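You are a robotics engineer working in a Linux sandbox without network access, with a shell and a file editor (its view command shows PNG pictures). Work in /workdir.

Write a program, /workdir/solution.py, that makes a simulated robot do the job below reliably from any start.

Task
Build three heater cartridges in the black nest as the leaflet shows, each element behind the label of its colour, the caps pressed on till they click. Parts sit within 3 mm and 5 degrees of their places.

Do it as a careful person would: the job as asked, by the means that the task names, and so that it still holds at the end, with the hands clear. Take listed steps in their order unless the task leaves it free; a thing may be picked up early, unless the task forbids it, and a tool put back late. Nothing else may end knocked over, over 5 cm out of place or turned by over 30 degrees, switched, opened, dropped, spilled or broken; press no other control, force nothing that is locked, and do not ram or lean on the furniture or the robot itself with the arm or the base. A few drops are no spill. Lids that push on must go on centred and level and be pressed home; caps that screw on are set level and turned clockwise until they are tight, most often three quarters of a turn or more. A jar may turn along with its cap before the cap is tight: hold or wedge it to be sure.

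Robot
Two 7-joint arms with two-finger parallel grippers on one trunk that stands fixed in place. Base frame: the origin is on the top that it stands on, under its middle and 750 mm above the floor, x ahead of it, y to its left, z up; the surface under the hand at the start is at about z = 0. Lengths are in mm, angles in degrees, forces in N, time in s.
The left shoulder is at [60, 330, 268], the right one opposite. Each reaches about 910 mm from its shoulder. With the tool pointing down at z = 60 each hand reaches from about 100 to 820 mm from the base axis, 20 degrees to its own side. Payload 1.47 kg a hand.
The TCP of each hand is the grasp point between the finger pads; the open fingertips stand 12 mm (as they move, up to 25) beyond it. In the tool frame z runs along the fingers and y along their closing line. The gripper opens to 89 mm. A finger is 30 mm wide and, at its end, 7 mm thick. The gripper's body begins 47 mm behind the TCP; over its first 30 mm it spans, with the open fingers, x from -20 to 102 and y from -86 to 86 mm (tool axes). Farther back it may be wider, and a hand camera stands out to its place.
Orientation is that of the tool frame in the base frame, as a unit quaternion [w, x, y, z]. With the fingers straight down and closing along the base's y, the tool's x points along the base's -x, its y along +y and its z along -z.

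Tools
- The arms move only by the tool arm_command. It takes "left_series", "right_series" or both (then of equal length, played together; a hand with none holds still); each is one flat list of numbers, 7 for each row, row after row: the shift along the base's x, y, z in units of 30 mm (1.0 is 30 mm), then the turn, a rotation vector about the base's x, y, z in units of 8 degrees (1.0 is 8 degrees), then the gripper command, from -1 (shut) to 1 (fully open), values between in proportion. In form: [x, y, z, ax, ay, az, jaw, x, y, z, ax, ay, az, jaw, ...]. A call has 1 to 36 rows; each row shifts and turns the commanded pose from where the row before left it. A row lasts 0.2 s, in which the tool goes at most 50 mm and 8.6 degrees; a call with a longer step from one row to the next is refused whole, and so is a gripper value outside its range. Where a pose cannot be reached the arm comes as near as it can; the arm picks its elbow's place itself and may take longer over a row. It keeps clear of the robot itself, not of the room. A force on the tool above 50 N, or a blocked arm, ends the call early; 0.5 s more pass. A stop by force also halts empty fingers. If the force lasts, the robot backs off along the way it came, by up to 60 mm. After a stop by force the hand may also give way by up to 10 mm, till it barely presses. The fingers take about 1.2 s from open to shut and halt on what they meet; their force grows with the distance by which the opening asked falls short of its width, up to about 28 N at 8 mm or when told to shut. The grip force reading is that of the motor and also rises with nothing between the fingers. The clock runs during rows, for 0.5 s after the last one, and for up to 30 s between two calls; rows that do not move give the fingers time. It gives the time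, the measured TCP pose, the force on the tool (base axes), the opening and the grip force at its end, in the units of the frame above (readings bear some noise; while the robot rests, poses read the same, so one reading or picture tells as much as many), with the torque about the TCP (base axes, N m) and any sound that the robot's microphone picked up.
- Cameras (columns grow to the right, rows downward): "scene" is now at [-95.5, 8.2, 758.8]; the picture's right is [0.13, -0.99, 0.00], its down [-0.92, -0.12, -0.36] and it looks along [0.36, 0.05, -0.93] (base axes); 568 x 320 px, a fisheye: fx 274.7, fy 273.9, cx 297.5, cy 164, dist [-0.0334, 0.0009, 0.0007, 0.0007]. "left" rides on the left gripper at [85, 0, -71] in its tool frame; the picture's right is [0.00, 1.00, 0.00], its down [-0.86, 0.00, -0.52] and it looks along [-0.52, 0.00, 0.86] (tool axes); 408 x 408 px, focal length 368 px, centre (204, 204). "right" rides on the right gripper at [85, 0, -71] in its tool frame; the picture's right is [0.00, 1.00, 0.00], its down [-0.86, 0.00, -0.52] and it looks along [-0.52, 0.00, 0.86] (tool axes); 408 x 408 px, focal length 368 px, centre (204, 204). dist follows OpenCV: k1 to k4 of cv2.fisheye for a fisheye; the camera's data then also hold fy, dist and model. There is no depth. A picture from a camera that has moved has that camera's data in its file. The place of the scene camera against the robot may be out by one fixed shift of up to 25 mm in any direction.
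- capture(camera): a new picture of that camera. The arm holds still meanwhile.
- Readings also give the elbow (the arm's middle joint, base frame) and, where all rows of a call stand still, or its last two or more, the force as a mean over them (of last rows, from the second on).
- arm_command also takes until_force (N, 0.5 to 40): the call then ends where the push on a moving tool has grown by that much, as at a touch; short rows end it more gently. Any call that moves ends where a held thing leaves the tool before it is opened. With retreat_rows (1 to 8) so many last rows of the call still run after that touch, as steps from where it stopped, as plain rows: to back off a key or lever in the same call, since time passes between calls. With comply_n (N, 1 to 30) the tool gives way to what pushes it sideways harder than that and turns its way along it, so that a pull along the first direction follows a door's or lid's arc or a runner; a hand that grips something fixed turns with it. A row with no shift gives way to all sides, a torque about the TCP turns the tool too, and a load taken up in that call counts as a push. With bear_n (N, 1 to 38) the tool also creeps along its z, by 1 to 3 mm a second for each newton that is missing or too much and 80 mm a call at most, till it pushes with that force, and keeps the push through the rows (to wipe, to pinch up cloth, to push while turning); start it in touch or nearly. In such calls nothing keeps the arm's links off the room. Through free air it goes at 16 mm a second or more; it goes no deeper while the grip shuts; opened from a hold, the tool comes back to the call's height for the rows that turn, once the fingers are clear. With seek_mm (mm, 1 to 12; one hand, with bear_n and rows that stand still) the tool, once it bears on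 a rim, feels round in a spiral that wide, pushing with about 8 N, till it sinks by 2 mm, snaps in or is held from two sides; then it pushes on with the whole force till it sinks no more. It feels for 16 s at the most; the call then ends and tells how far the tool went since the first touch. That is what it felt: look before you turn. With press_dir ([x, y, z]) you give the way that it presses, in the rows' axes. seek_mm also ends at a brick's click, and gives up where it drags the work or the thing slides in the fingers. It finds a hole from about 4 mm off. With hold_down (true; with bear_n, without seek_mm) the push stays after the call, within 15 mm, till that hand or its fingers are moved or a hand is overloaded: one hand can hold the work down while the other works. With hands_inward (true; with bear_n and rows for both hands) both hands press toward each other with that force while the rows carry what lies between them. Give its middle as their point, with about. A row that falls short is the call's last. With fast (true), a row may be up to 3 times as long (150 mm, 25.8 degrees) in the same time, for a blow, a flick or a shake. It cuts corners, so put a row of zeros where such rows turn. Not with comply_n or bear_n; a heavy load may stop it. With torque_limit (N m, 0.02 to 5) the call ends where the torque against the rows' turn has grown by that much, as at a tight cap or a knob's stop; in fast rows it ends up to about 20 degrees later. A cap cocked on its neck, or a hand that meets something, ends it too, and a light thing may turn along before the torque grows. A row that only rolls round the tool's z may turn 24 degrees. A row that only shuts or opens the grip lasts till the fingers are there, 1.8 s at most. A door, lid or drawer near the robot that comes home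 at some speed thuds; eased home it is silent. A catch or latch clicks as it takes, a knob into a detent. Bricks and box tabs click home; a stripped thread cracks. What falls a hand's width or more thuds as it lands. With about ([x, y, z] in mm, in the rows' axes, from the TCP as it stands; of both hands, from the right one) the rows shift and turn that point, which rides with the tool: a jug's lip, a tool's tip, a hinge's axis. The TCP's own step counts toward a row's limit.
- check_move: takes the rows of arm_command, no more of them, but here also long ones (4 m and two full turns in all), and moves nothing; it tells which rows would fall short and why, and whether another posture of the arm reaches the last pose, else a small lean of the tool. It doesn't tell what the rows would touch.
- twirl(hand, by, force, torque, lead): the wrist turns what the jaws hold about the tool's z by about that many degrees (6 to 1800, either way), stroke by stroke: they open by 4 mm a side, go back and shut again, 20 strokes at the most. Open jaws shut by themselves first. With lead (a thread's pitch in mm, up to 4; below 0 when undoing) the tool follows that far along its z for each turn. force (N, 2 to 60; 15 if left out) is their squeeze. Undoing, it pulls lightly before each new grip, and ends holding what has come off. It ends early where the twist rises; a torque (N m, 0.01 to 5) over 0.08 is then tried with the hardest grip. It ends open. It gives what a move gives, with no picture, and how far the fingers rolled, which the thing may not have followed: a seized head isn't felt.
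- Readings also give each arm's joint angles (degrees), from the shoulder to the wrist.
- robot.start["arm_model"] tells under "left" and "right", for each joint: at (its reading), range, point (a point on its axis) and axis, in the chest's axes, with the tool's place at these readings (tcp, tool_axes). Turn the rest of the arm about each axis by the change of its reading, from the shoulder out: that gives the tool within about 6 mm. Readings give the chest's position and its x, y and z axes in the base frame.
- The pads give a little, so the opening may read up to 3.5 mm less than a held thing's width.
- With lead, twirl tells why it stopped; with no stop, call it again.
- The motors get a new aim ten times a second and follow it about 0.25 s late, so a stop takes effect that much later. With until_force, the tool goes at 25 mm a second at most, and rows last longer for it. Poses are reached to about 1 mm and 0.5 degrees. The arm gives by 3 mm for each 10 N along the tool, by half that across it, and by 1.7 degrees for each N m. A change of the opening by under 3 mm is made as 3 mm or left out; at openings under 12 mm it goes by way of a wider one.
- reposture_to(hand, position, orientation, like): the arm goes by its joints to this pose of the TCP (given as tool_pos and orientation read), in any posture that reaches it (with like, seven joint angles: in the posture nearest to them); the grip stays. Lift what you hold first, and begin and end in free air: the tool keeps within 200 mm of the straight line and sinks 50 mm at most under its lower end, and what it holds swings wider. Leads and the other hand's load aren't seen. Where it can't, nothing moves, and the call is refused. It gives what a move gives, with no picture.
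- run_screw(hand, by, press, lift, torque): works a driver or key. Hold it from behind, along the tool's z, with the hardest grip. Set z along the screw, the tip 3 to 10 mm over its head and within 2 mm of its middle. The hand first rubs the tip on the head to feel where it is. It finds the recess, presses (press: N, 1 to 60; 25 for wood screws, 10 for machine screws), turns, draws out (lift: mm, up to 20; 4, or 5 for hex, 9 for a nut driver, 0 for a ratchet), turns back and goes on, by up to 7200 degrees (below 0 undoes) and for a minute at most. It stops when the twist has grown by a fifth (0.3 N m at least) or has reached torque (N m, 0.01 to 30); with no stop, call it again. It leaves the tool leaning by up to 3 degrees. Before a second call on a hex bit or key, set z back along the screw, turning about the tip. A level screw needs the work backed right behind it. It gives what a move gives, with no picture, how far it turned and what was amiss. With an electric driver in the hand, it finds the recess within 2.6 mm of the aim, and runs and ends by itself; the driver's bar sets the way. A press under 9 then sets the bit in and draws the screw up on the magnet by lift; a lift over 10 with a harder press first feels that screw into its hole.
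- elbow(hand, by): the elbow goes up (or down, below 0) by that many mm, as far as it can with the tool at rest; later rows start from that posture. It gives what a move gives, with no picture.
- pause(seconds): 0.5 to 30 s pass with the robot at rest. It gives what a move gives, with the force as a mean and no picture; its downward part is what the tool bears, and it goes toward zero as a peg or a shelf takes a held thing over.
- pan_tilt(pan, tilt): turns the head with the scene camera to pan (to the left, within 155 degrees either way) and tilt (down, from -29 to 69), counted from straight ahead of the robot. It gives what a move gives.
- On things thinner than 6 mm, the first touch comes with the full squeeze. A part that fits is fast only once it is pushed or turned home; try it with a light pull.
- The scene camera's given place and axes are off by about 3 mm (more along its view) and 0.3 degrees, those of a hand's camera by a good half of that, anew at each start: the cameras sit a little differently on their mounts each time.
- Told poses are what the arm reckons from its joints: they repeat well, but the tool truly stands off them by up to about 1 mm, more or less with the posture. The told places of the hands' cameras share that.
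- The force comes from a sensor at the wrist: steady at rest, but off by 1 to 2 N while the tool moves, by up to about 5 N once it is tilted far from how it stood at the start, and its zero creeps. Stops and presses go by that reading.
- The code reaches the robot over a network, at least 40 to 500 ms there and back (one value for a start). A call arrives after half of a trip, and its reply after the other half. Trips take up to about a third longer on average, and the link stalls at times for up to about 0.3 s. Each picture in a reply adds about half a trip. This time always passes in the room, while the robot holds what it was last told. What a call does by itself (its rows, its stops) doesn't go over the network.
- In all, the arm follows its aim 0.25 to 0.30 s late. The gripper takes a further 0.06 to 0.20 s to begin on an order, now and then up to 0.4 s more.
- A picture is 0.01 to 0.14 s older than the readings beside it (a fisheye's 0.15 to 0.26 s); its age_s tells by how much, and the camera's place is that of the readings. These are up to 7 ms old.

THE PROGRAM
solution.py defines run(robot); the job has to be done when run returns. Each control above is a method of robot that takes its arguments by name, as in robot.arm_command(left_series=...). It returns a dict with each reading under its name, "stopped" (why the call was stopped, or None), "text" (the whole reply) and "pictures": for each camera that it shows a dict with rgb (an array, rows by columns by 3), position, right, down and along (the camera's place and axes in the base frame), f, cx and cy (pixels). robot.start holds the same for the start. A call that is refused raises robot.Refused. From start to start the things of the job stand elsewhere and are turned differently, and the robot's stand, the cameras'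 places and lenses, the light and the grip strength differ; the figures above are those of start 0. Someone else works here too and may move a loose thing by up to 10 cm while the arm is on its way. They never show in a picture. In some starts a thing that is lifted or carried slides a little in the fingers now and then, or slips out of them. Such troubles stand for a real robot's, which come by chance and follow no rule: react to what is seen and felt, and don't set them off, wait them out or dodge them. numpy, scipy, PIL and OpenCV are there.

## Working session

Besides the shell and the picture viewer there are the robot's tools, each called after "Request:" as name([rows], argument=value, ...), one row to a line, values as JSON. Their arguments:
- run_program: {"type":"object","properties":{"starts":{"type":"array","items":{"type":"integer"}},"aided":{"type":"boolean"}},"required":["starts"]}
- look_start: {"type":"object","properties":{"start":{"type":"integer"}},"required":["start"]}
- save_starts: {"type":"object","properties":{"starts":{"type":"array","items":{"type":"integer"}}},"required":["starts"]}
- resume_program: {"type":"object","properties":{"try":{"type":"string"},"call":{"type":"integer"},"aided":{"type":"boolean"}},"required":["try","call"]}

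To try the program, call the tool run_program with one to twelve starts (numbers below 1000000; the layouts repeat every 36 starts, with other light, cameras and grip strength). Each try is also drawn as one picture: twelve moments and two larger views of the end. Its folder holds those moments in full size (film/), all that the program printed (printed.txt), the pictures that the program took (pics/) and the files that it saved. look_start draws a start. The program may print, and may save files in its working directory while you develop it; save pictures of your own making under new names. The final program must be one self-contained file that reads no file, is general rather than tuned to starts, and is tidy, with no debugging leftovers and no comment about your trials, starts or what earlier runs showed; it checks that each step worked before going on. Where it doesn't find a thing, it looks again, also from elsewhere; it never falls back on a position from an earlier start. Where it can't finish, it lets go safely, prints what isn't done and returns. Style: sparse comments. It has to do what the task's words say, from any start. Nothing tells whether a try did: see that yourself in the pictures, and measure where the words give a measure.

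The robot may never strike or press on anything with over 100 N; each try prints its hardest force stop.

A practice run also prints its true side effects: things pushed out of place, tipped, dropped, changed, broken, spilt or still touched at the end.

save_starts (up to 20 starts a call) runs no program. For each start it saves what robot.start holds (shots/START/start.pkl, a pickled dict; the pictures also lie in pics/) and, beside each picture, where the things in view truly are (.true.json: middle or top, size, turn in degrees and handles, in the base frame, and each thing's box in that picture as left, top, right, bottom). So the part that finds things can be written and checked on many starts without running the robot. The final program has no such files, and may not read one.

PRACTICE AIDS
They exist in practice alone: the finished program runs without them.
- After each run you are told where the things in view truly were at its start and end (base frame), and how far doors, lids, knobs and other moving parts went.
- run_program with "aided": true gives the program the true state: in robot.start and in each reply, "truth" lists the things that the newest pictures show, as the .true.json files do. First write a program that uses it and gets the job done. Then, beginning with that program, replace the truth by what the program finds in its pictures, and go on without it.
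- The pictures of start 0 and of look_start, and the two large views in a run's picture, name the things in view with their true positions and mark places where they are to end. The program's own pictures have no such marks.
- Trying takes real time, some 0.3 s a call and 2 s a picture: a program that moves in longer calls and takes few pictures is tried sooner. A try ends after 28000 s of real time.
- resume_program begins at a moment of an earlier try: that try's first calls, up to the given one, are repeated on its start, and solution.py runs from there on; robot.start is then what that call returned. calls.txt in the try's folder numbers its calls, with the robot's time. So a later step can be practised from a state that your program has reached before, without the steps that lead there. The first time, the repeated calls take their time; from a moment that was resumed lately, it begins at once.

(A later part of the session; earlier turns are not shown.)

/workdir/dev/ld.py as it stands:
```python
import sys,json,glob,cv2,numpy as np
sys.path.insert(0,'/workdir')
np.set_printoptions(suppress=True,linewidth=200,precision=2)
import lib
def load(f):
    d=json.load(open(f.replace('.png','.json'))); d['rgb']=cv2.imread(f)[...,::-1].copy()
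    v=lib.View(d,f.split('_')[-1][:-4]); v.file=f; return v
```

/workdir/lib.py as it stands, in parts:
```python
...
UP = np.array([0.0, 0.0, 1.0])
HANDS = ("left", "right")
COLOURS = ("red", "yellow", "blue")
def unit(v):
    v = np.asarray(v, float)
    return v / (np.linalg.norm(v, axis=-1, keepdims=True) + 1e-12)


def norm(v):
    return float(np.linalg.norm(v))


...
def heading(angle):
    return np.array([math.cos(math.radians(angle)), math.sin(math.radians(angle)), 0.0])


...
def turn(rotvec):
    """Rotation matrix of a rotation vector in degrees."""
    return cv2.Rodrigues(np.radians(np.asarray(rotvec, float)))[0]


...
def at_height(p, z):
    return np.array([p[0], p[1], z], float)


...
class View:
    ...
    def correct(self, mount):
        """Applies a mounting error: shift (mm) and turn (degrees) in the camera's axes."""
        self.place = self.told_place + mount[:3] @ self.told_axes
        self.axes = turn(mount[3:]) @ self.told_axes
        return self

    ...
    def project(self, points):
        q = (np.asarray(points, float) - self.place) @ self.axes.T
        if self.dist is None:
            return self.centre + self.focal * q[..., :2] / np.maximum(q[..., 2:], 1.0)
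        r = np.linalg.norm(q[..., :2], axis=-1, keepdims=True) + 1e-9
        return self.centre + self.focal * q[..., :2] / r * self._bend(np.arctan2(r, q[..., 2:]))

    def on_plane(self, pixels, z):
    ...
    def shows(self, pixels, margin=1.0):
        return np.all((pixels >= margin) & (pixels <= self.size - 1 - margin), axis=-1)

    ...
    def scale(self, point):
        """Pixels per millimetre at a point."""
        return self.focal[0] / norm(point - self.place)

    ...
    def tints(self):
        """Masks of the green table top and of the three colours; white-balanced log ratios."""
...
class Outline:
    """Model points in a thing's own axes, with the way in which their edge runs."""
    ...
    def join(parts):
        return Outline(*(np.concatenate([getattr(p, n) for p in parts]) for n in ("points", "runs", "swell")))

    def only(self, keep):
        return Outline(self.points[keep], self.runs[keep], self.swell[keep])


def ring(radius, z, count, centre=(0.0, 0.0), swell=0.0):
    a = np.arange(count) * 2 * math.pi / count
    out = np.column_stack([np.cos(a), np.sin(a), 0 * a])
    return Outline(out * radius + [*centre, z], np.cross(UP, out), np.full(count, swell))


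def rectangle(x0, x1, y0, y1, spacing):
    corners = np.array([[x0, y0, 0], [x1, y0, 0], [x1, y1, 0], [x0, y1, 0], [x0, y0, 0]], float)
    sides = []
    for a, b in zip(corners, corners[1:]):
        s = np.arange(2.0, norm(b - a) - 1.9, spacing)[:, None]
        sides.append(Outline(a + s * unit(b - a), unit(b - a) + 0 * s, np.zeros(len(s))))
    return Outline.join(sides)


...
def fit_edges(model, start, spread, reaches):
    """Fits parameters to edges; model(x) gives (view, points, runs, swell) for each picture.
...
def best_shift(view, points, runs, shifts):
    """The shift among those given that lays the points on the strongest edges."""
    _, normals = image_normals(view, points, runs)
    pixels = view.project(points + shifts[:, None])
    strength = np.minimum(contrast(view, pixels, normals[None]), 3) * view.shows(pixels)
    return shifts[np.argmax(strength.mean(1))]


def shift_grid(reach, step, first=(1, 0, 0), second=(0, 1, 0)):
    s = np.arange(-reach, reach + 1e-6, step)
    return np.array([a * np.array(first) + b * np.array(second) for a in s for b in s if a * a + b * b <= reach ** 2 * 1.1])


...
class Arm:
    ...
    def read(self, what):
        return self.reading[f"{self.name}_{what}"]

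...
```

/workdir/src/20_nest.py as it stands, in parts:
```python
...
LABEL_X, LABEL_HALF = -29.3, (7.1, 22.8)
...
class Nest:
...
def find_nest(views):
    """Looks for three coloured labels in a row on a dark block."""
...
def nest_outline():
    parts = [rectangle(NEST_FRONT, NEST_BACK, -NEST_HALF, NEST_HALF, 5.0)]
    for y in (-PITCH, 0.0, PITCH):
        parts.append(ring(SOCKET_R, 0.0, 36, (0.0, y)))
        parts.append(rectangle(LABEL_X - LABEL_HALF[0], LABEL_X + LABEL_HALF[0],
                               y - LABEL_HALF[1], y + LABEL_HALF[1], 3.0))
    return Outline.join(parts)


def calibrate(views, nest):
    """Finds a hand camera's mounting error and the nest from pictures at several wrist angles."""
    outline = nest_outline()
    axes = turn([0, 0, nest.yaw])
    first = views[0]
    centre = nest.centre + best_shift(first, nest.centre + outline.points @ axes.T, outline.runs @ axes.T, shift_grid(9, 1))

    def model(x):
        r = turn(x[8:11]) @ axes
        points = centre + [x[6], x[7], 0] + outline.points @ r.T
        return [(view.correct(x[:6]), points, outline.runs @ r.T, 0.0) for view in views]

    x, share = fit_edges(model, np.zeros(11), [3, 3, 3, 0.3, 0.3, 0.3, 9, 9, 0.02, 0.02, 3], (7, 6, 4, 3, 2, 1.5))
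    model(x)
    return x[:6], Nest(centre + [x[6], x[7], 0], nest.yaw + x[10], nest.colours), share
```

```bash
cd /workdir; sed -i 's/^NEST_TOP, PITCH, SOCKET_R = .*/NEST_TOP, PITCH, SOCKET_R = 25.0, 61.8, 16.45/; s/^NEST_FRONT, NEST_BACK, NEST_HALF = .*/NEST_FRONT, NEST_BACK, NEST_HALF = -39.7, 27.6, 94.4/; s/^LABEL_X, LABEL_HALF = .*/LABEL_X, LABEL_HALF = -29.9, (7.15, 23.1)/' src/20_nest.py
python3 - <<'E'
import re
s=open('/workdir/src/15_edges.py').read()
s=s.replace('''def rectangle(x0, x1, y0, y1, spacing):
    corners = np.array([[x0, y0, 0], [x1, y0, 0], [x1, y1, 0], [x0, y1, 0], [x0, y0, 0]], float)''','''def rectangle(x0, x1, y0, y1, z, spacing):
    corners = np.array([[x0, y0, z], [x1, y0, z], [x1, y1, z], [x0, y1, z], [x0, y0, z]], float)''')
open('/workdir/src/15_edges.py','w').write(s)
s=open('/workdir/src/20_nest.py').read()
s=s.replace("NEST_HALF, 5.0)]","NEST_HALF, 0.0, 5.0)]").replace("y + LABEL_HALF[1], 3.0))","y + LABEL_HALF[1], 0.5, 3.0))")
open('/workdir/src/20_nest.py','w').write(s)
E
cat src/*.py > lib.py; cat >> dev/ld.py <<'E'
def draw(v,pts_list,s=2,crop=None):
    im=cv2.resize(v.rgb[...,::-1].astype(np.uint8),None,fx=s,fy=s,interpolation=cv2.INTER_CUBIC)
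    for P,c in zip(pts_list,[(0,255,0),(255,0,255),(0,255,255),(255,255,0)]*20):
        for u in v.project(P): 
            x,y=((u+.5)*s-.5).round().astype(int)
            if 0<=x<im.shape[1]-1 and 0<=y<im.shape[0]-1: im[y:y+2,x:x+2]=c
    if crop is not None:
        c,h=crop; x,y=(np.clip(v.project(c),h,v.size-h)*s).astype(int); im=im[y-h*s:y+h*s,x-h*s:x+h*s]
    return im
def sheet(ims,cols,f='/workdir/v/a.png'):
    h=max(i.shape[0] for i in ims);w=max(i.shape[1] for i in ims); rows=(len(ims)+cols-1)//cols
    o=np.zeros((rows*h,cols*w,3),np.uint8)
    for k,i in enumerate(ims): r,c=divmod(k,cols);o[r*h:r*h+i.shape[0],c*w:c*w+i.shape[1]]=i
    cv2.imwrite(f,o)
E
cat > /tmp/c.py <<'E'
import sys; sys.path.insert(0,'dev')
from ld import *
from lib import *
for s in (11,12,14,16):
    V=[load(f) for f in sorted(glob.glob(f'runs/009_start{s}/pics/*.png')) if '000_' not in f]
    nest=find_nest(V[:11]); H=[v for v in V if v.camera!='scene'][10:]
    for h in HANDS:
        vs=[v for v in H if v.camera==h]
        m,n,sh=calibrate(vs,nest); print(s,h,m,n.centre,round(n.yaw,2),round(sh,2))
        if s==14 and h=='left': sheet([draw(v,[n.centre+nest_outline().points@turn([0,0,n.yaw]).T],1.2) for v in vs],4)
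E
python3 /tmp/c.py
```

```text
11 left [ 0.03  0.42 -2.7   0.04  0.13  0.08] [196.56 -29.96  25.  ] -0.14 0.94
11 right [ 0.49 -0.33  0.58 -0.12  0.01  0.02] [198.29 -29.4   25.  ] -0.08 0.94
12 left [ 1.83  1.    3.6  -0.14  0.05  0.06] [297.52 120.08  25.  ] 0.11 0.96
12 right [-1.26  2.08 -3.28 -0.19 -0.1  -0.08] [297.56 120.55  25.  ] 0.09 0.96
14 left [ 0.02  0.34 -3.9   0.05  0.13  0.08] [299.3   23.12  25.  ] 0.16 0.6
14 right [-0.56 -1.59  2.38 -0.07  0.13  0.09] [295.72  18.71  25.  ] 0.03 0.96
16 left [ 0.19 -0.06 -0.9   0.11  0.11  0.1 ] [297.07 121.01  25.  ] 0.19 0.96
16 right [ 0.9   0.15 -1.03  0.02 -0.02  0.02] [297.83 120.19  25.  ] 0.03 0.89
```

View /workdir/v/a.png

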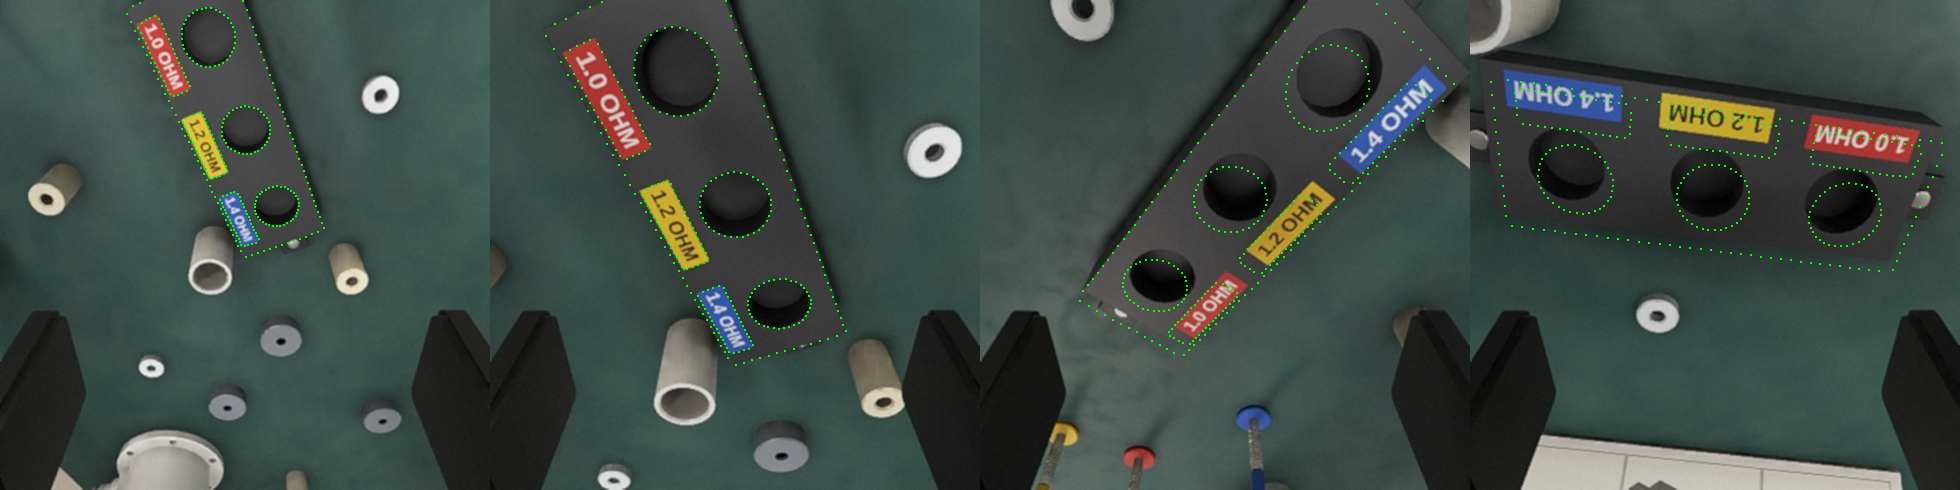

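```bash
cd /workdir; python3 - <<'E'
s=open('/workdir/src/20_nest.py').read()
i=s.index('def calibrate')
s=s[:i]+'''def calibrate(views, nest):
    """Finds a hand camera's mounting error and the nest from pictures at several wrist angles."""
    outline = nest_outline()
    axes = turn([0, 0, nest.yaw])
    spread = np.array([3, 3, 3, 0.3, 0.3, 0.3, 20, 20, 0.02, 0.02, 3])

    def model(x):
        r = turn(x[8:11]) @ axes
        points = nest.centre + [x[6], x[7], 0] + outline.points @ r.T
        return [(view.correct(x[:6]), points, outline.runs @ r.T, 0.0) for view in views]

    seen = [view.project(points + best_shift(view, points, runs, shift_grid(16, 1)))[::9]
            for view, points, runs, _ in model(np.zeros(11))]

    def misses(x):
        return np.concatenate([0.1 * (m[0].project(m[1][::9]) - s).ravel() for m, s in zip(model(x), seen)] + [x / spread])

    x, share = fit_edges(model, least_squares(misses, np.zeros(11)).x, spread, (5, 4, 3, 2, 1.5))
    return x[:6], Nest(nest.centre + [x[6], x[7], 0], nest.yaw + x[10], nest.colours), share


'''
open('/workdir/src/20_nest.py','w').write(s)
E
cat > src/30_parts.py <<'E'
# ---------------------------------------------------------------- the parts

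@dataclass(frozen=True)
class Shape:
    solids: tuple     # convex pieces, each a tuple of (radius, height) circles
    marks: tuple      # (radius, height) circles that show on the top face
    radius: float
    height: float
    grip_width: float


def chamfered(radius, low, high, edge):
    return (radius - edge, low), (radius, low + edge), (radius, high - edge), (radius - edge, high)


ELEMENT = Shape((chamfered(12.0, 0, 4, 0.7), chamfered(4.0, 4, 66, 0.9)), (), 12.0, 66.0, 8.0)
SHAPES = {
    "barrel": Shape((chamfered(16.0, 0, 52, 0.8),), ((13.4, 51.6),), 16.0, 52.0, 32.0),
    "wick": Shape((chamfered(12.4, 0, 40, 0.8),), ((4.5, 39.2),), 12.4, 40.0, 24.8),
    "seal": Shape((chamfered(12.4, 0, 8, 0.6),), ((4.4, 7.3),), 12.4, 8.0, 24.8),
    "cap": Shape((chamfered(19.4, 0, 16, 0.1),), ((4.6, 16.0), (19.3, 16.0)), 19.4, 16.0, 38.8),
    "red": ELEMENT, "yellow": ELEMENT, "blue": ELEMENT}


@dataclass(eq=False)
class Part:
    kind: str
    foot: np.ndarray
    axis: np.ndarray
    score: float = 0.0

    @property
    def shape(self):
        return SHAPES[self.kind]

    def point(self, height):
        return self.foot + height * self.axis

    @property
    def middle(self):
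        return self.point(self.shape.height / 2)

    @property
    def top(self):
        return self.point(self.shape.height)

    @property
    def stance(self):
        return "upright" if self.axis[2] > 0.7 else "inverted" if self.axis[2] < -0.7 else "lying"

    @property
    def axes(self):
        x = unit(np.cross(self.axis, [0, 1, 0] if abs(self.axis[1]) < 0.9 else [1, 0, 0]))
        return np.column_stack([x, np.cross(self.axis, x), self.axis])

    def moved(self, shift, rotvec=(0, 0, 0)):
        axis = turn(rotvec) @ self.axis
        return replace(self, foot=self.middle + shift - axis * self.shape.height / 2, axis=axis)

    def hulls(self, view, count=48):
        """For each convex piece, the corners of its silhouette: in the part's axes, and as pixels."""
        result = []
        for solid in self.shape.solids:
            local = np.concatenate([ring(r, z, count).points for r, z in solid])
            pixels = view.project(self.foot + local @ self.axes.T)
            order = cv2.convexHull(pixels.astype(np.float32), returnPoints=False).ravel()
            result.append((local[order], pixels[order].astype(np.float32)))
        return result

    def outline(self, view, lowest=-1.0):
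        hulls, parts = self.hulls(view), []
        for k, (local, pixels) in enumerate(hulls):
            ends = np.roll(local, -1, 0)
            length = np.linalg.norm(np.roll(pixels, -1, 0) - pixels, axis=1)
            way = np.concatenate([[0], np.cumsum(length)])
            s = np.linspace(0, way[-1], int(np.clip(way[-1] / 2.5, 24, 140)), endpoint=False)
            i = np.searchsorted(way, s, side="right") - 1
            points = local[i] + (ends - local)[i] * ((s - way[i]) / length[i])[:, None]
            at = view.project(self.foot + points @ self.axes.T)
            keep = points[:, 2] > lowest
            for _, other in hulls[:k] + hulls[k + 1:]:
                keep &= np.array([cv2.pointPolygonTest(other, (float(u), float(v)), True) < -1.5 for u, v in at])
            parts.append(Outline(points, unit(ends - local)[i], np.ones(len(i))).only(keep))
        if unit(view.place - self.top) @ self.axis > 0.25:
            parts += [ring(r, z, int(np.clip(2 * r * view.scale(self.top), 12, 60))) for r, z in self.shape.marks]
        return Outline.join(parts)

    def silhouette(self, view, corner, size):
        mask = np.zeros(size, np.uint8)
        for _, pixels in self.hulls(view, 16):
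            cv2.fillConvexPoly(mask, np.round((pixels - corner) * 16).astype(np.int32), 1, shift=4)
        return mask > 0


def resting(kind, stance, middle, yaw=0.0):
    """A part at rest on the table, its middle over the given point."""
    shape = SHAPES[kind]
    if stance == "lying":
        axis = unit(heading(yaw) - UP * (shape.radius - shape.grip_width / 2) / (shape.height - 4))
        z = shape.radius + axis[2] * (shape.height / 2 - 4)
    else:
        axis, z = (UP if stance == "upright" else -UP), shape.height / 2
    return Part(kind, at_height(middle, z) - axis * shape.height / 2, axis)


def refine(view, part, shifts, turns=(), search=0.0, lowest=-1.0, reaches=(3.5, 2.5, 1.5)):
    """Lays a part's outline on the picture's edges.

    shifts and turns list the directions in which it is free, each scaled by how far it may be off.
    """
    if search:
        outline = part.outline(view, lowest)
        grid = shift_grid(search, max(0.7, 1.1 / view.scale(part.top)), unit(shifts[0]), unit(shifts[1]))
        part = part.moved(best_shift(view, part.foot + outline.points @ part.axes.T, outline.runs @ part.axes.T, grid))
    outline = part.outline(view, lowest)
    points, runs = part.foot + outline.points @ part.axes.T - part.middle, outline.runs @ part.axes.T
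    free = np.zeros((len(shifts) + len(turns), 6))
    free[:len(shifts), :3] = np.reshape(shifts, (-1, 3))
    free[len(shifts):, 3:] = np.reshape(turns, (-1, 3))

    def model(x):
        change = x[1:] @ free
        r = turn(change[3:])
        return [(view, part.middle + change[:3] + points @ r.T, runs @ r.T, 0.15 * x[0] * outline.swell)]

    x, share = fit_edges(model, np.zeros(1 + len(free)), np.full(1 + len(free), 3.0), reaches)
    change = x[1:] @ free
    return replace(part.moved(change[:3], change[3:]), score=share)


LEVEL = ((3.0, 0.0, 0.0), (0.0, 3.0, 0.0))


def colour_match(view, part, inside):
    """How well the pixels of a blob suit a kind of part (0 to 1)."""
    t = view.tints
    shares = {c: float(np.mean(t[c][inside])) for c in COLOURS}
    if part.kind in COLOURS:
        return min(shares[part.kind] / 0.3, 1.0)
    if max(shares.values()) > 0.15:
        return 0.0
    light = t["light"][inside]
    lit = (light > np.percentile(light, 35)) & (light <= max(np.percentile(light, 50), 235))
    cream = float(np.median((t["gb"] - t["gr"])[inside][lit])) if lit.any() else 0.0
    bright = np.percentile(light, 85) / np.median(t["light"][t["table"]])
    warm = float(np.clip((cream - 0.04) / 0.1, 0, 1))
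    match = 0.6 + 0.4 * (warm if part.kind == "wick" else 1 - warm)
    if part.kind == "cap":
        return match * float(np.interp(bright, [0.6, 0.9, 2.4, 3.2], [0.3, 1, 1, 0.7]))
    return match * float(np.interp(bright, [1.0, 1.7], [0.3, 1]))


def read_blob(view, inside, toppled):
    """The part that best explains a blob, given as arrays of rows and columns."""
    pixels = np.column_stack(inside[::-1]).astype(float)
    corner = pixels.min(0) - 25
    size = tuple((pixels.max(0) - corner + 26).astype(int)[::-1])
    blob = np.zeros(size, bool)
    blob[tuple((pixels - corner).astype(int).T[::-1])] = True

    def overlap(part):
        mask = part.silhouette(view, corner, size)
        return np.sum(mask & blob) / np.sum(mask | blob)

    def centred(part):
        for _ in range(2):
            rows, columns = np.nonzero(part.silhouette(view, corner, size))
            if len(rows):
                here, there = view.on_plane([corner + [columns.mean(), rows.mean()], pixels.mean(0)], part.middle[2])
                part = part.moved(there - here)
        return part

    guesses = []
    for kind, shape in SHAPES.items():
        spot = view.on_plane(pixels.mean(0), shape.height / 3)
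        match = colour_match(view, resting(kind, "upright", spot), inside)
        if match < 0.35:
            continue
        stances = [("upright", 0.0, 1.0)]
        if toppled:
            stances += [("lying", yaw, 0.93) for yaw in range(0, 360, 15)]
            stances += [("inverted", 0.0, 0.93)] if kind in ("barrel", "cap") else []
        parts = [(centred(resting(kind, stance, spot, yaw)), prior) for stance, yaw, prior in stances]
        guesses += sorted(((overlap(p), match * prior, p) for p, prior in parts), key=lambda g: -g[0])[:3]
    best = None
    for fit, match, part in sorted(guesses, key=lambda g: -g[0] * g[1])[:4]:
        if fit > 0.45:
            part = refine(view, part, LEVEL, [8 * UP] if part.stance == "lying" else [])
            part.score = match * overlap(part) * (0.35 + 0.65 * part.score)
            best = part if best is None or part.score > best.score else best
    return best


def on_table(p):
    return -200 < p[0] < 720 and abs(p[1]) < 600


def detect(view, toppled=False):
    """The loose parts that stand out against the table in one picture."""
    mask = ndimage.binary_fill_holes(ndimage.binary_opening(~view.tints["table"], np.ones((2, 2)), border_value=1))
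    labels, _ = ndimage.label(mask, np.ones((3, 3)))
    found = []
    for inside in ndimage.value_indices(labels, ignore_value=0).values():
        pixels = np.column_stack(inside[::-1])
        spot = view.on_plane(pixels.mean(0), 15.0)
        area = len(pixels) / view.scale(spot) ** 2
        if len(pixels) > 20 and 200 < area < 4500 and on_table(spot) and view.shows(pixels).all():
            part = read_blob(view, inside, toppled)
            if part is not None and part.score > 0.35:
                found.append(part)
    return found


E
python3 - <<'E'
s=open('/workdir/src/30_parts.py').read()
s=s.replace('''    mask = ndimage.binary_fill_holes(ndimage.binary_opening(~view.tints["table"], np.ones((2, 2)), border_value=1))
    labels, _ = ndimage.label(mask, np.ones((3, 3)))
    found = []
    for inside in ndimage.value_indices(labels, ignore_value=0).values():
        pixels''','''    labels, _ = ndimage.label(ndimage.binary_opening(~view.tints["table"], np.ones((2, 2))), np.ones((3, 3)))
    found = []
    for k, box in enumerate(ndimage.find_objects(labels)):
        rows, columns = np.nonzero(ndimage.binary_fill_holes(labels[box] == k + 1))
        inside = (rows + box[0].start, columns + box[1].start)
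        pixels''')
open('/workdir/src/30_parts.py','w').write(s)
E
cat src/*.py > lib.py; cat >> dev/ld.py <<'E'
KN={'cartridge barrel':'barrel','wick tube':'wick','silicone seal':'seal','end cap':'cap','red heater element':'red','yellow heater element':'yellow','blue heater element':'blue'}
def truth(s):
    T={}
    for c in ['scene','left','right']:
        for t in json.load(open(f'/workdir/shots/{s%36}/pics/000_{c}.true.json'))['things']:
            if t['name'] in KN: T[(KN[t['name']],tuple(t['centre']))]=1
    return [(k,np.array(c)) for k,c in T]
E
cat > /tmp/c.py <<'E'
import sys; sys.path.insert(0,'dev')
from ld import *
from lib import *
import time,collections
St=collections.defaultdict(list)
def ev(v,s,tag):
    T=truth(s); D=detect(v)
    for p in D:
        k,c=min(T,key=lambda t:norm(t[1][:2]-p.middle[:2])); d=norm(c[:2]-p.middle[:2])
        if d<30:
            if k==p.kind: St[tag,k].append((p.score,d))
            else: print('WRONG',v.file,k,c,p.kind,round(p.score,2))
        else: St[tag,'extra'].append((p.score,0)); X.append((s,p.kind,p.middle[:2].round().tolist(),round(float(p.score),2)))
X=[];t=time.time()
for s in (11,12,14,16):
    V=[load(f) for f in sorted(glob.glob(f'runs/009_start{s}/pics/*.png')) if '000_' not in f]
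    nest=find_nest(V[:11]); H=[v for v in V if v.camera!='scene'][10:]
    for h in HANDS:
        m,n,sh=calibrate([v for v in H if v.camera==h],nest); print(s,h,m,n.centre,round(n.yaw,2),round(sh,2))
        for v in V:
            if v.camera==h: ev(v.correct(m),s,'hand')
print(X,time.time()-t);X=[]
for s in range(36): ev(load(f'shots/{s}/pics/000_scene.png'),s,'scene')
print(X)
for k,v in sorted(St.items()):
    v=np.array(v); print(k,len(v),np.percentile(v[:,0],[0,10,50,100]),np.percentile(v[:,1],[50,90,100]))
E
python3 /tmp/c.py
```

```text
11 left [ 0.03  0.42 -2.7   0.04  0.13  0.08] [196.56 -29.96  25.  ] -0.14 0.94
11 right [ 0.49 -0.33  0.58 -0.12  0.01  0.02] [198.29 -29.4   25.  ] -0.08 0.94
12 left [ 1.83  1.    3.6  -0.14  0.05  0.06] [297.52 120.08  25.  ] 0.11 0.96
12 right [-1.26  2.08 -3.28 -0.19 -0.1  -0.08] [297.56 120.55  25.  ] 0.09 0.96
14 left [-0.43  4.03 -1.93  0.02  0.16  0.09] [297.19  19.56  25.  ] 0.16 0.9
14 right [-0.56 -1.59  2.38 -0.07  0.13  0.09] [295.72  18.71  25.  ] 0.03 0.96
16 left [ 0.19 -0.06 -0.9   0.11  0.11  0.1 ] [297.07 121.01  25.  ] 0.19 0.96
16 right [ 0.9   0.15 -1.03  0.02 -0.02  0.02] [297.83 120.19  25.  ] 0.03 0.89
[(12, 'seal', [305.0, -188.0], 0.9), (12, 'seal', [305.0, -187.0], 0.93), (12, 'seal', [304.0, -187.0], 0.8), (12, 'seal', [304.0, -186.0], 0.9), (16, 'seal', [146.0, 180.0], 0.85), (16, 'red', [274.0, 397.0], 0.68), (16, 'seal', [146.0, 182.0], 0.76), (16, 'red', [274.0, 399.0], 0.63), (16, 'barrel', [298.0, 507.0], 0.78), (16, 'red', [275.0, 396.0], 0.65), (16, 'seal', [147.0, 183.0], 0.86), (16, 'seal', [150.0, 180.0], 0.79), (16, 'seal', [148.0, 182.0], 0.81)] 11.341423988342285
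WRONG shots/3/pics/000_scene.png yellow [454. 134.  33.] wick 0.43
WRONG shots/7/pics/000_scene.png yellow [462. 312.  33.] wick 0.39
WRONG shots/8/pics/000_scene.png yellow [370. 333.  33.] wick 0.53
WRONG shots/10/pics/000_scene.png yellow [350. 352.  33.] wick 0.46
WRONG shots/12/pics/000_scene.png yellow [395. 425.  33.] wick 0.49
WRONG shots/19/pics/000_scene.png yellow [368. 318.  33.] wick 0.49
WRONG shots/21/pics/000_scene.png barrel [-22. 150.  26.] cap 0.75
WRONG shots/28/pics/000_scene.png yellow [221. 354.  33.] wick 0.6
WRONG shots/33/pics/000_scene.png yellow [347. 277.  33.] wick 0.51
WRONG shots/35/pics/000_scene.png yellow [381. 318.  33.] wick 0.5
[(1, 'seal', [376.0, 24.0], 0.96), (1, 'seal', [276.0, -300.0], 0.92), (3, 'seal', [247.0, -281.0], 0.9), (4, 'seal', [298.0, -295.0], 0.96), (9, 'seal', [238.0, -46.0], 0.91), (10, 'seal', [266.0, -159.0], 0.7), (12, 'seal', [307.0, -192.0], 0.92), (15, 'seal', [312.0, -138.0], 0.86), (15, 'seal', [247.0, -152.0], 0.99), (16, 'seal', [157.0, 170.0], 0.8), (21, 'seal', [355.0, -20.0], 0.9), (22, 'seal', [398.0, -338.0], 0.98), (22, 'seal', [300.0, -278.0], 0.92), (26, 'seal', [192.0, -138.0], 0.94), (26, 'seal', [94.0, -58.0], 0.82), (27, 'seal', [370.0, -30.0], 0.93), (35, 'seal', [225.0, 121.0], 0.89)]
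('hand', 'barrel') 41 [0.61 0.65 0.76 0.94] [1.24 1.97 2.96]
('hand', 'blue') 11 [0.73 0.75 0.78 0.85] [1.63 4.19 4.35]
('hand', 'cap') 52 [0.69 0.76 0.85 0.92] [1.53 2.33 3.57]
('hand', 'extra') 13 [0.63 0.65 0.8  0.93] [0. 0. 0.]
('hand', 'red') 11 [0.68 0.72 0.73 0.81] [2.06 2.58 2.66]
('hand', 'seal') 45 [0.67 0.73 0.84 0.96] [1.58 2.71 6.71]
('hand', 'wick') 46 [0.55 0.76 0.91 0.97] [1.26 2.18 3.32]
('hand', 'yellow') 12 [0.72 0.73 0.79 0.83] [1.63 2.62 2.66]
('scene', 'barrel') 84 [0.57 0.67 0.76 0.89] [11.75 17.57 27.79]
('scene', 'blue') 20 [0.53 0.55 0.76 0.9 ] [10.35 14.88 15.7 ]
('scene', 'cap') 102 [0.55 0.69 0.75 0.87] [12.1  17.92 20.76]
('scene', 'extra') 17 [0.7  0.81 0.92 0.99] [0. 0. 0.]
('scene', 'red') 29 [0.4  0.42 0.49 0.58] [11.65 17.07 23.19]
('scene', 'seal') 83 [0.61 0.79 0.89 0.97] [12.06 17.67 21.92]
('scene', 'wick') 92 [0.59 0.72 0.84 0.92] [11.87 17.1  23.75]
('scene', 'yellow') 22 [0.36 0.37 0.46 0.56] [10.46 17.28 18.77]
```

```bash
cd /workdir && ls . src dev runs && wc -l src/*.py dev/*.py && cat src/00_head.py src/10_view.py src/15_edges.py
```

```text
.:
dev
lib.py
pics
runs
shots
solution.py
src
start0
up.py
v

dev:
base.py
c1.py
e1.py
e2.py
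e3.py
e4.py
e5.py
kin.py
ld.py
vis0.py

runs:
002_start1
004_start0
005_start0
006_start0
007_start0
008_start16
009_start11
009_start12
009_start14
009_start16

src:
00_head.py
10_view.py
15_edges.py
20_nest.py
30_parts.py
40_arm.py
   58 src/00_head.py
   80 src/10_view.py
  100 src/15_edges.py
   89 src/20_nest.py
  214 src/30_parts.py
  154 src/40_arm.py
   31 dev/base.py
   33 dev/c1.py
   16 dev/e1.py
   17 dev/e2.py
   31 dev/e3.py
   31 dev/e4.py
   37 dev/e5.py
   21 dev/kin.py
   28 dev/ld.py
   37 dev/vis0.py
  977 total
"""Builds three heater cartridges: barrels, elements, wick tubes, seals, caps."""
import itertools
import math
from dataclasses import dataclass, replace

import cv2
import numpy as np
from scipy import ndimage
from scipy.optimize import least_squares
from scipy.spatial.transform import Rotation

UP = np.array([0.0, 0.0, 1.0])
HANDS = ("left", "right")
COLOURS = ("red", "yellow", "blue")


def unit(v):
    v = np.asarray(v, float)
    return v / (np.linalg.norm(v, axis=-1, keepdims=True) + 1e-12)


def norm(v):
    return float(np.linalg.norm(v))


def wrap(angle):
    return (angle + 180.0) % 360.0 - 180.0


def heading(angle):
    return np.array([math.cos(math.radians(angle)), math.sin(math.radians(angle)), 0.0])


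def bearing(v):
    return math.degrees(math.atan2(v[1], v[0]))


def turn(rotvec):
    """Rotation matrix of a rotation vector in degrees."""
    return cv2.Rodrigues(np.radians(np.asarray(rotvec, float)))[0]


def turn_between(a, b):
    return Rotation.from_matrix(b @ a.T).as_rotvec(degrees=True)


def angle_between(a, b):
    return math.degrees(math.acos(np.clip(unit(a) @ unit(b), -1, 1)))


def at_height(p, z):
    return np.array([p[0], p[1], z], float)


class Trouble(Exception):
    """A step did not work."""


# ---------------------------------------------------------------- pictures

class View:
    """A picture together with its camera's geometry."""

    def __init__(self, data, camera):
        self.camera = camera
        self.told_place = np.array(data["position"], float)
        u, _, v = np.linalg.svd(np.array([data["right"], data["down"], data["along"]], float))
        self.told_axes = u @ v
        self.place, self.axes = self.told_place, self.told_axes
        self.focal = np.array([data["f"], data.get("fy", data["f"])], float)
        self.centre = np.array([data["cx"], data["cy"]], float) - 0.5
        self.dist = data.get("dist") if data.get("model") == "fisheye" else None
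        self.rgb = np.asarray(data["rgb"])[..., :3].astype(np.float32)
        self.size = np.array(self.rgb.shape[1::-1])
        self._tints = None

    def correct(self, mount):
        """Applies a mounting error: shift (mm) and turn (degrees) in the camera's axes."""
        self.place = self.told_place + mount[:3] @ self.told_axes
        self.axes = turn(mount[3:]) @ self.told_axes
        return self

    def _bend(self, t):
        k = self.dist
        return t * (1 + k[0] * t ** 2 + k[1] * t ** 4 + k[2] * t ** 6 + k[3] * t ** 8)

    def project(self, points):
        q = (np.asarray(points, float) - self.place) @ self.axes.T
        if self.dist is None:
            return self.centre + self.focal * q[..., :2] / np.maximum(q[..., 2:], 1.0)
        r = np.linalg.norm(q[..., :2], axis=-1, keepdims=True) + 1e-9
        return self.centre + self.focal * q[..., :2] / r * self._bend(np.arctan2(r, q[..., 2:]))

    def on_plane(self, pixels, z):
        q = (np.asarray(pixels, float) - self.centre) / self.focal
        if self.dist is not None:
            r = np.linalg.norm(q, axis=-1, keepdims=True) + 1e-9
            t = r
            for _ in range(6):
                t = t + r - self._bend(t)
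            q = q / r * np.tan(np.minimum(t, 1.5))
        ray = np.concatenate([q, np.ones_like(q[..., :1])], -1) @ self.axes
        return self.place + ray * (z - self.place[2]) / np.minimum(ray[..., 2:], -1e-3)

    def shows(self, pixels, margin=1.0):
        return np.all((pixels >= margin) & (pixels <= self.size - 1 - margin), axis=-1)

    def sample(self, pixels, image=None):
        image = self.rgb if image is None else image
        at = [pixels[..., 1], pixels[..., 0]]
        if image.ndim == 2:
            return ndimage.map_coordinates(image, at, order=1, mode="nearest", output=np.float32)
        return np.stack([self.sample(pixels, image[..., c]) for c in range(image.shape[2])], -1)

    def scale(self, point):
        """Pixels per millimetre at a point."""
        return self.focal[0] / norm(point - self.place)

    @property
    def tints(self):
        """Masks of the green table top and of the three colours; white-balanced log ratios."""
        if self._tints is None:
            rgb = cv2.GaussianBlur(self.rgb, (0, 0), 0.8) + 6
            gr, gb = np.log(rgb[..., 1] / rgb[..., 0]), np.log(rgb[..., 1] / rgb[..., 2])
            green = (gr > 0.13) & (gr < 0.55) & (gb > -0.12) & (gb < 0.3)
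            if green.mean() > 0.05:
                gb = gb - np.clip(np.median(gb[green]) - 0.06, -0.08, 0.08)
                gr = gr - np.clip(np.percentile(gr[green], 70) - 0.29, -0.05, 0.06)
            light = rgb.mean(-1) - 6
            self._tints = {
                "table": (gr > 0.115) & (gb > -0.13) & (gb < 0.3) & (light > 14) & (light < 190),
                "red": (gr < -0.45) & (gb < 0.3),
                "yellow": (gb > 0.6) & (gr < 0.05) & (gr > -0.45),
                "blue": (gb < -0.3) & (gr > 0.1),
                "gr": gr, "gb": gb, "light": light}
        return self._tints


# ---------------------------------------------------------------- edge fitting

@dataclass
class Outline:
    """Model points in a thing's own axes, with the way in which their edge runs."""
    points: np.ndarray
    runs: np.ndarray
    swell: np.ndarray

    @staticmethod
    def join(parts):
        return Outline(*(np.concatenate([getattr(p, n) for p in parts]) for n in ("points", "runs", "swell")))

    def only(self, keep):
        return Outline(self.points[keep], self.runs[keep], self.swell[keep])


def ring(radius, z, count, centre=(0.0, 0.0), swell=0.0):
    a = np.arange(count) * 2 * math.pi / count
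    out = np.column_stack([np.cos(a), np.sin(a), 0 * a])
    return Outline(out * radius + [*centre, z], np.cross(UP, out), np.full(count, swell))


def rectangle(x0, x1, y0, y1, z, spacing):
    corners = np.array([[x0, y0, z], [x1, y0, z], [x1, y1, z], [x0, y1, z], [x0, y0, z]], float)
    sides = []
    for a, b in zip(corners, corners[1:]):
        s = np.arange(2.0, norm(b - a) - 1.9, spacing)[:, None]
        sides.append(Outline(a + s * unit(b - a), unit(b - a) + 0 * s, np.zeros(len(s))))
    return Outline.join(sides)


def image_normals(view, points, runs):
    pixels = view.project(points)
    along = unit(view.project(points + 0.1 * runs) - pixels)
    return pixels, np.column_stack([along[:, 1], -along[:, 0]])


def contrast(view, pixels, normals):
    """Relative change of colour across an edge at these pixels."""
    a, b = view.sample(pixels + 0.8 * normals), view.sample(pixels - 0.8 * normals)
    return np.linalg.norm(a - b, axis=-1) / np.sqrt((a + b).mean(-1) / 2 + 20)


def find_edges(view, pixels, normals, reach):
    """The offset of the nearest clear edge along each normal, and how clear it is (0 to 1)."""
    offsets = np.arange(-reach - 0.5, reach + 0.51, 0.25)
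    g = contrast(view, pixels[:, None] + offsets[:, None] * normals[:, None], normals[:, None])
    g = ndimage.gaussian_filter1d(g, 1.5, axis=1, mode="nearest")
    mid = g[:, 1:-1]
    peaks = np.where((mid >= g[:, :-2]) & (mid > g[:, 2:]), mid, 0)
    k = np.argmax(np.minimum(peaks, 4 + 0.1 * peaks) / (1 + (offsets[1:-1] / reach) ** 2), axis=1)
    i = np.arange(len(k))
    left, top, right = g[i, k], g[i, k + 1], g[i, k + 2]
    found = offsets[k + 1] + 0.125 * np.clip((right - left) / (2 * top - left - right + 1e-6), -1, 1)
    return found, np.clip((peaks[i, k] - 0.4) / 1.2, 0, 1) * view.shows(pixels, reach + 1)


def fit_edges(model, start, spread, reaches):
    """Fits parameters to edges; model(x) gives (view, points, runs, swell) for each picture.

    The parameters are held to zero with the given spreads. Returns them with the
    share of the visible model points that lie on an edge.
    """
    x, spread, share = np.array(start, float), np.array(spread, float), 0.0
    for reach in reaches:
        aims = []
        for view, points, runs, _ in model(x):
            pixels, normals = image_normals(view, points, runs)
            found, weight = find_edges(view, pixels, normals, reach)
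            aims.append((pixels + found[:, None] * normals, normals, weight, view.shows(pixels, reach + 1)))
        weight, shown = (np.concatenate([aim[k] for aim in aims]) for k in (2, 3))

        def misses(v):
            return np.concatenate([((view.project(points) - aim[0]) * aim[1]).sum(1) + swell
                                   for (view, points, _, swell), aim in zip(model(v), aims)])

        for _ in range(4):
            miss = misses(x)
            slopes = np.column_stack([(misses(x + d) - miss) / 0.01 for d in 0.01 * np.eye(len(x))])
            w = weight / (1 + (miss / (0.25 * reach)) ** 2)
            x -= np.linalg.solve((slopes.T * w) @ slopes + np.diag(1 / spread ** 2),
                                 (slopes.T * w) @ miss + x / spread ** 2)
        share = float(np.sum((np.abs(misses(x)) < 0.8) * np.minimum(2 * weight, 1)) / max(shown.sum(), 1))
    return x, share


def best_shift(view, points, runs, shifts):
    """The shift among those given that lays the points on the strongest edges."""
    _, normals = image_normals(view, points, runs)
    pixels = view.project(points + shifts[:, None])
    strength = np.minimum(contrast(view, pixels, normals[None]), 3) * view.shows(pixels)
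    return shifts[np.argmax(strength.mean(1))]


def shift_grid(reach, step, first=(1, 0, 0), second=(0, 1, 0)):
    s = np.arange(-reach, reach + 1e-6, step)
    return np.array([a * np.array(first) + b * np.array(second) for a in s for b in s if a * a + b * b <= reach ** 2 * 1.1])
```

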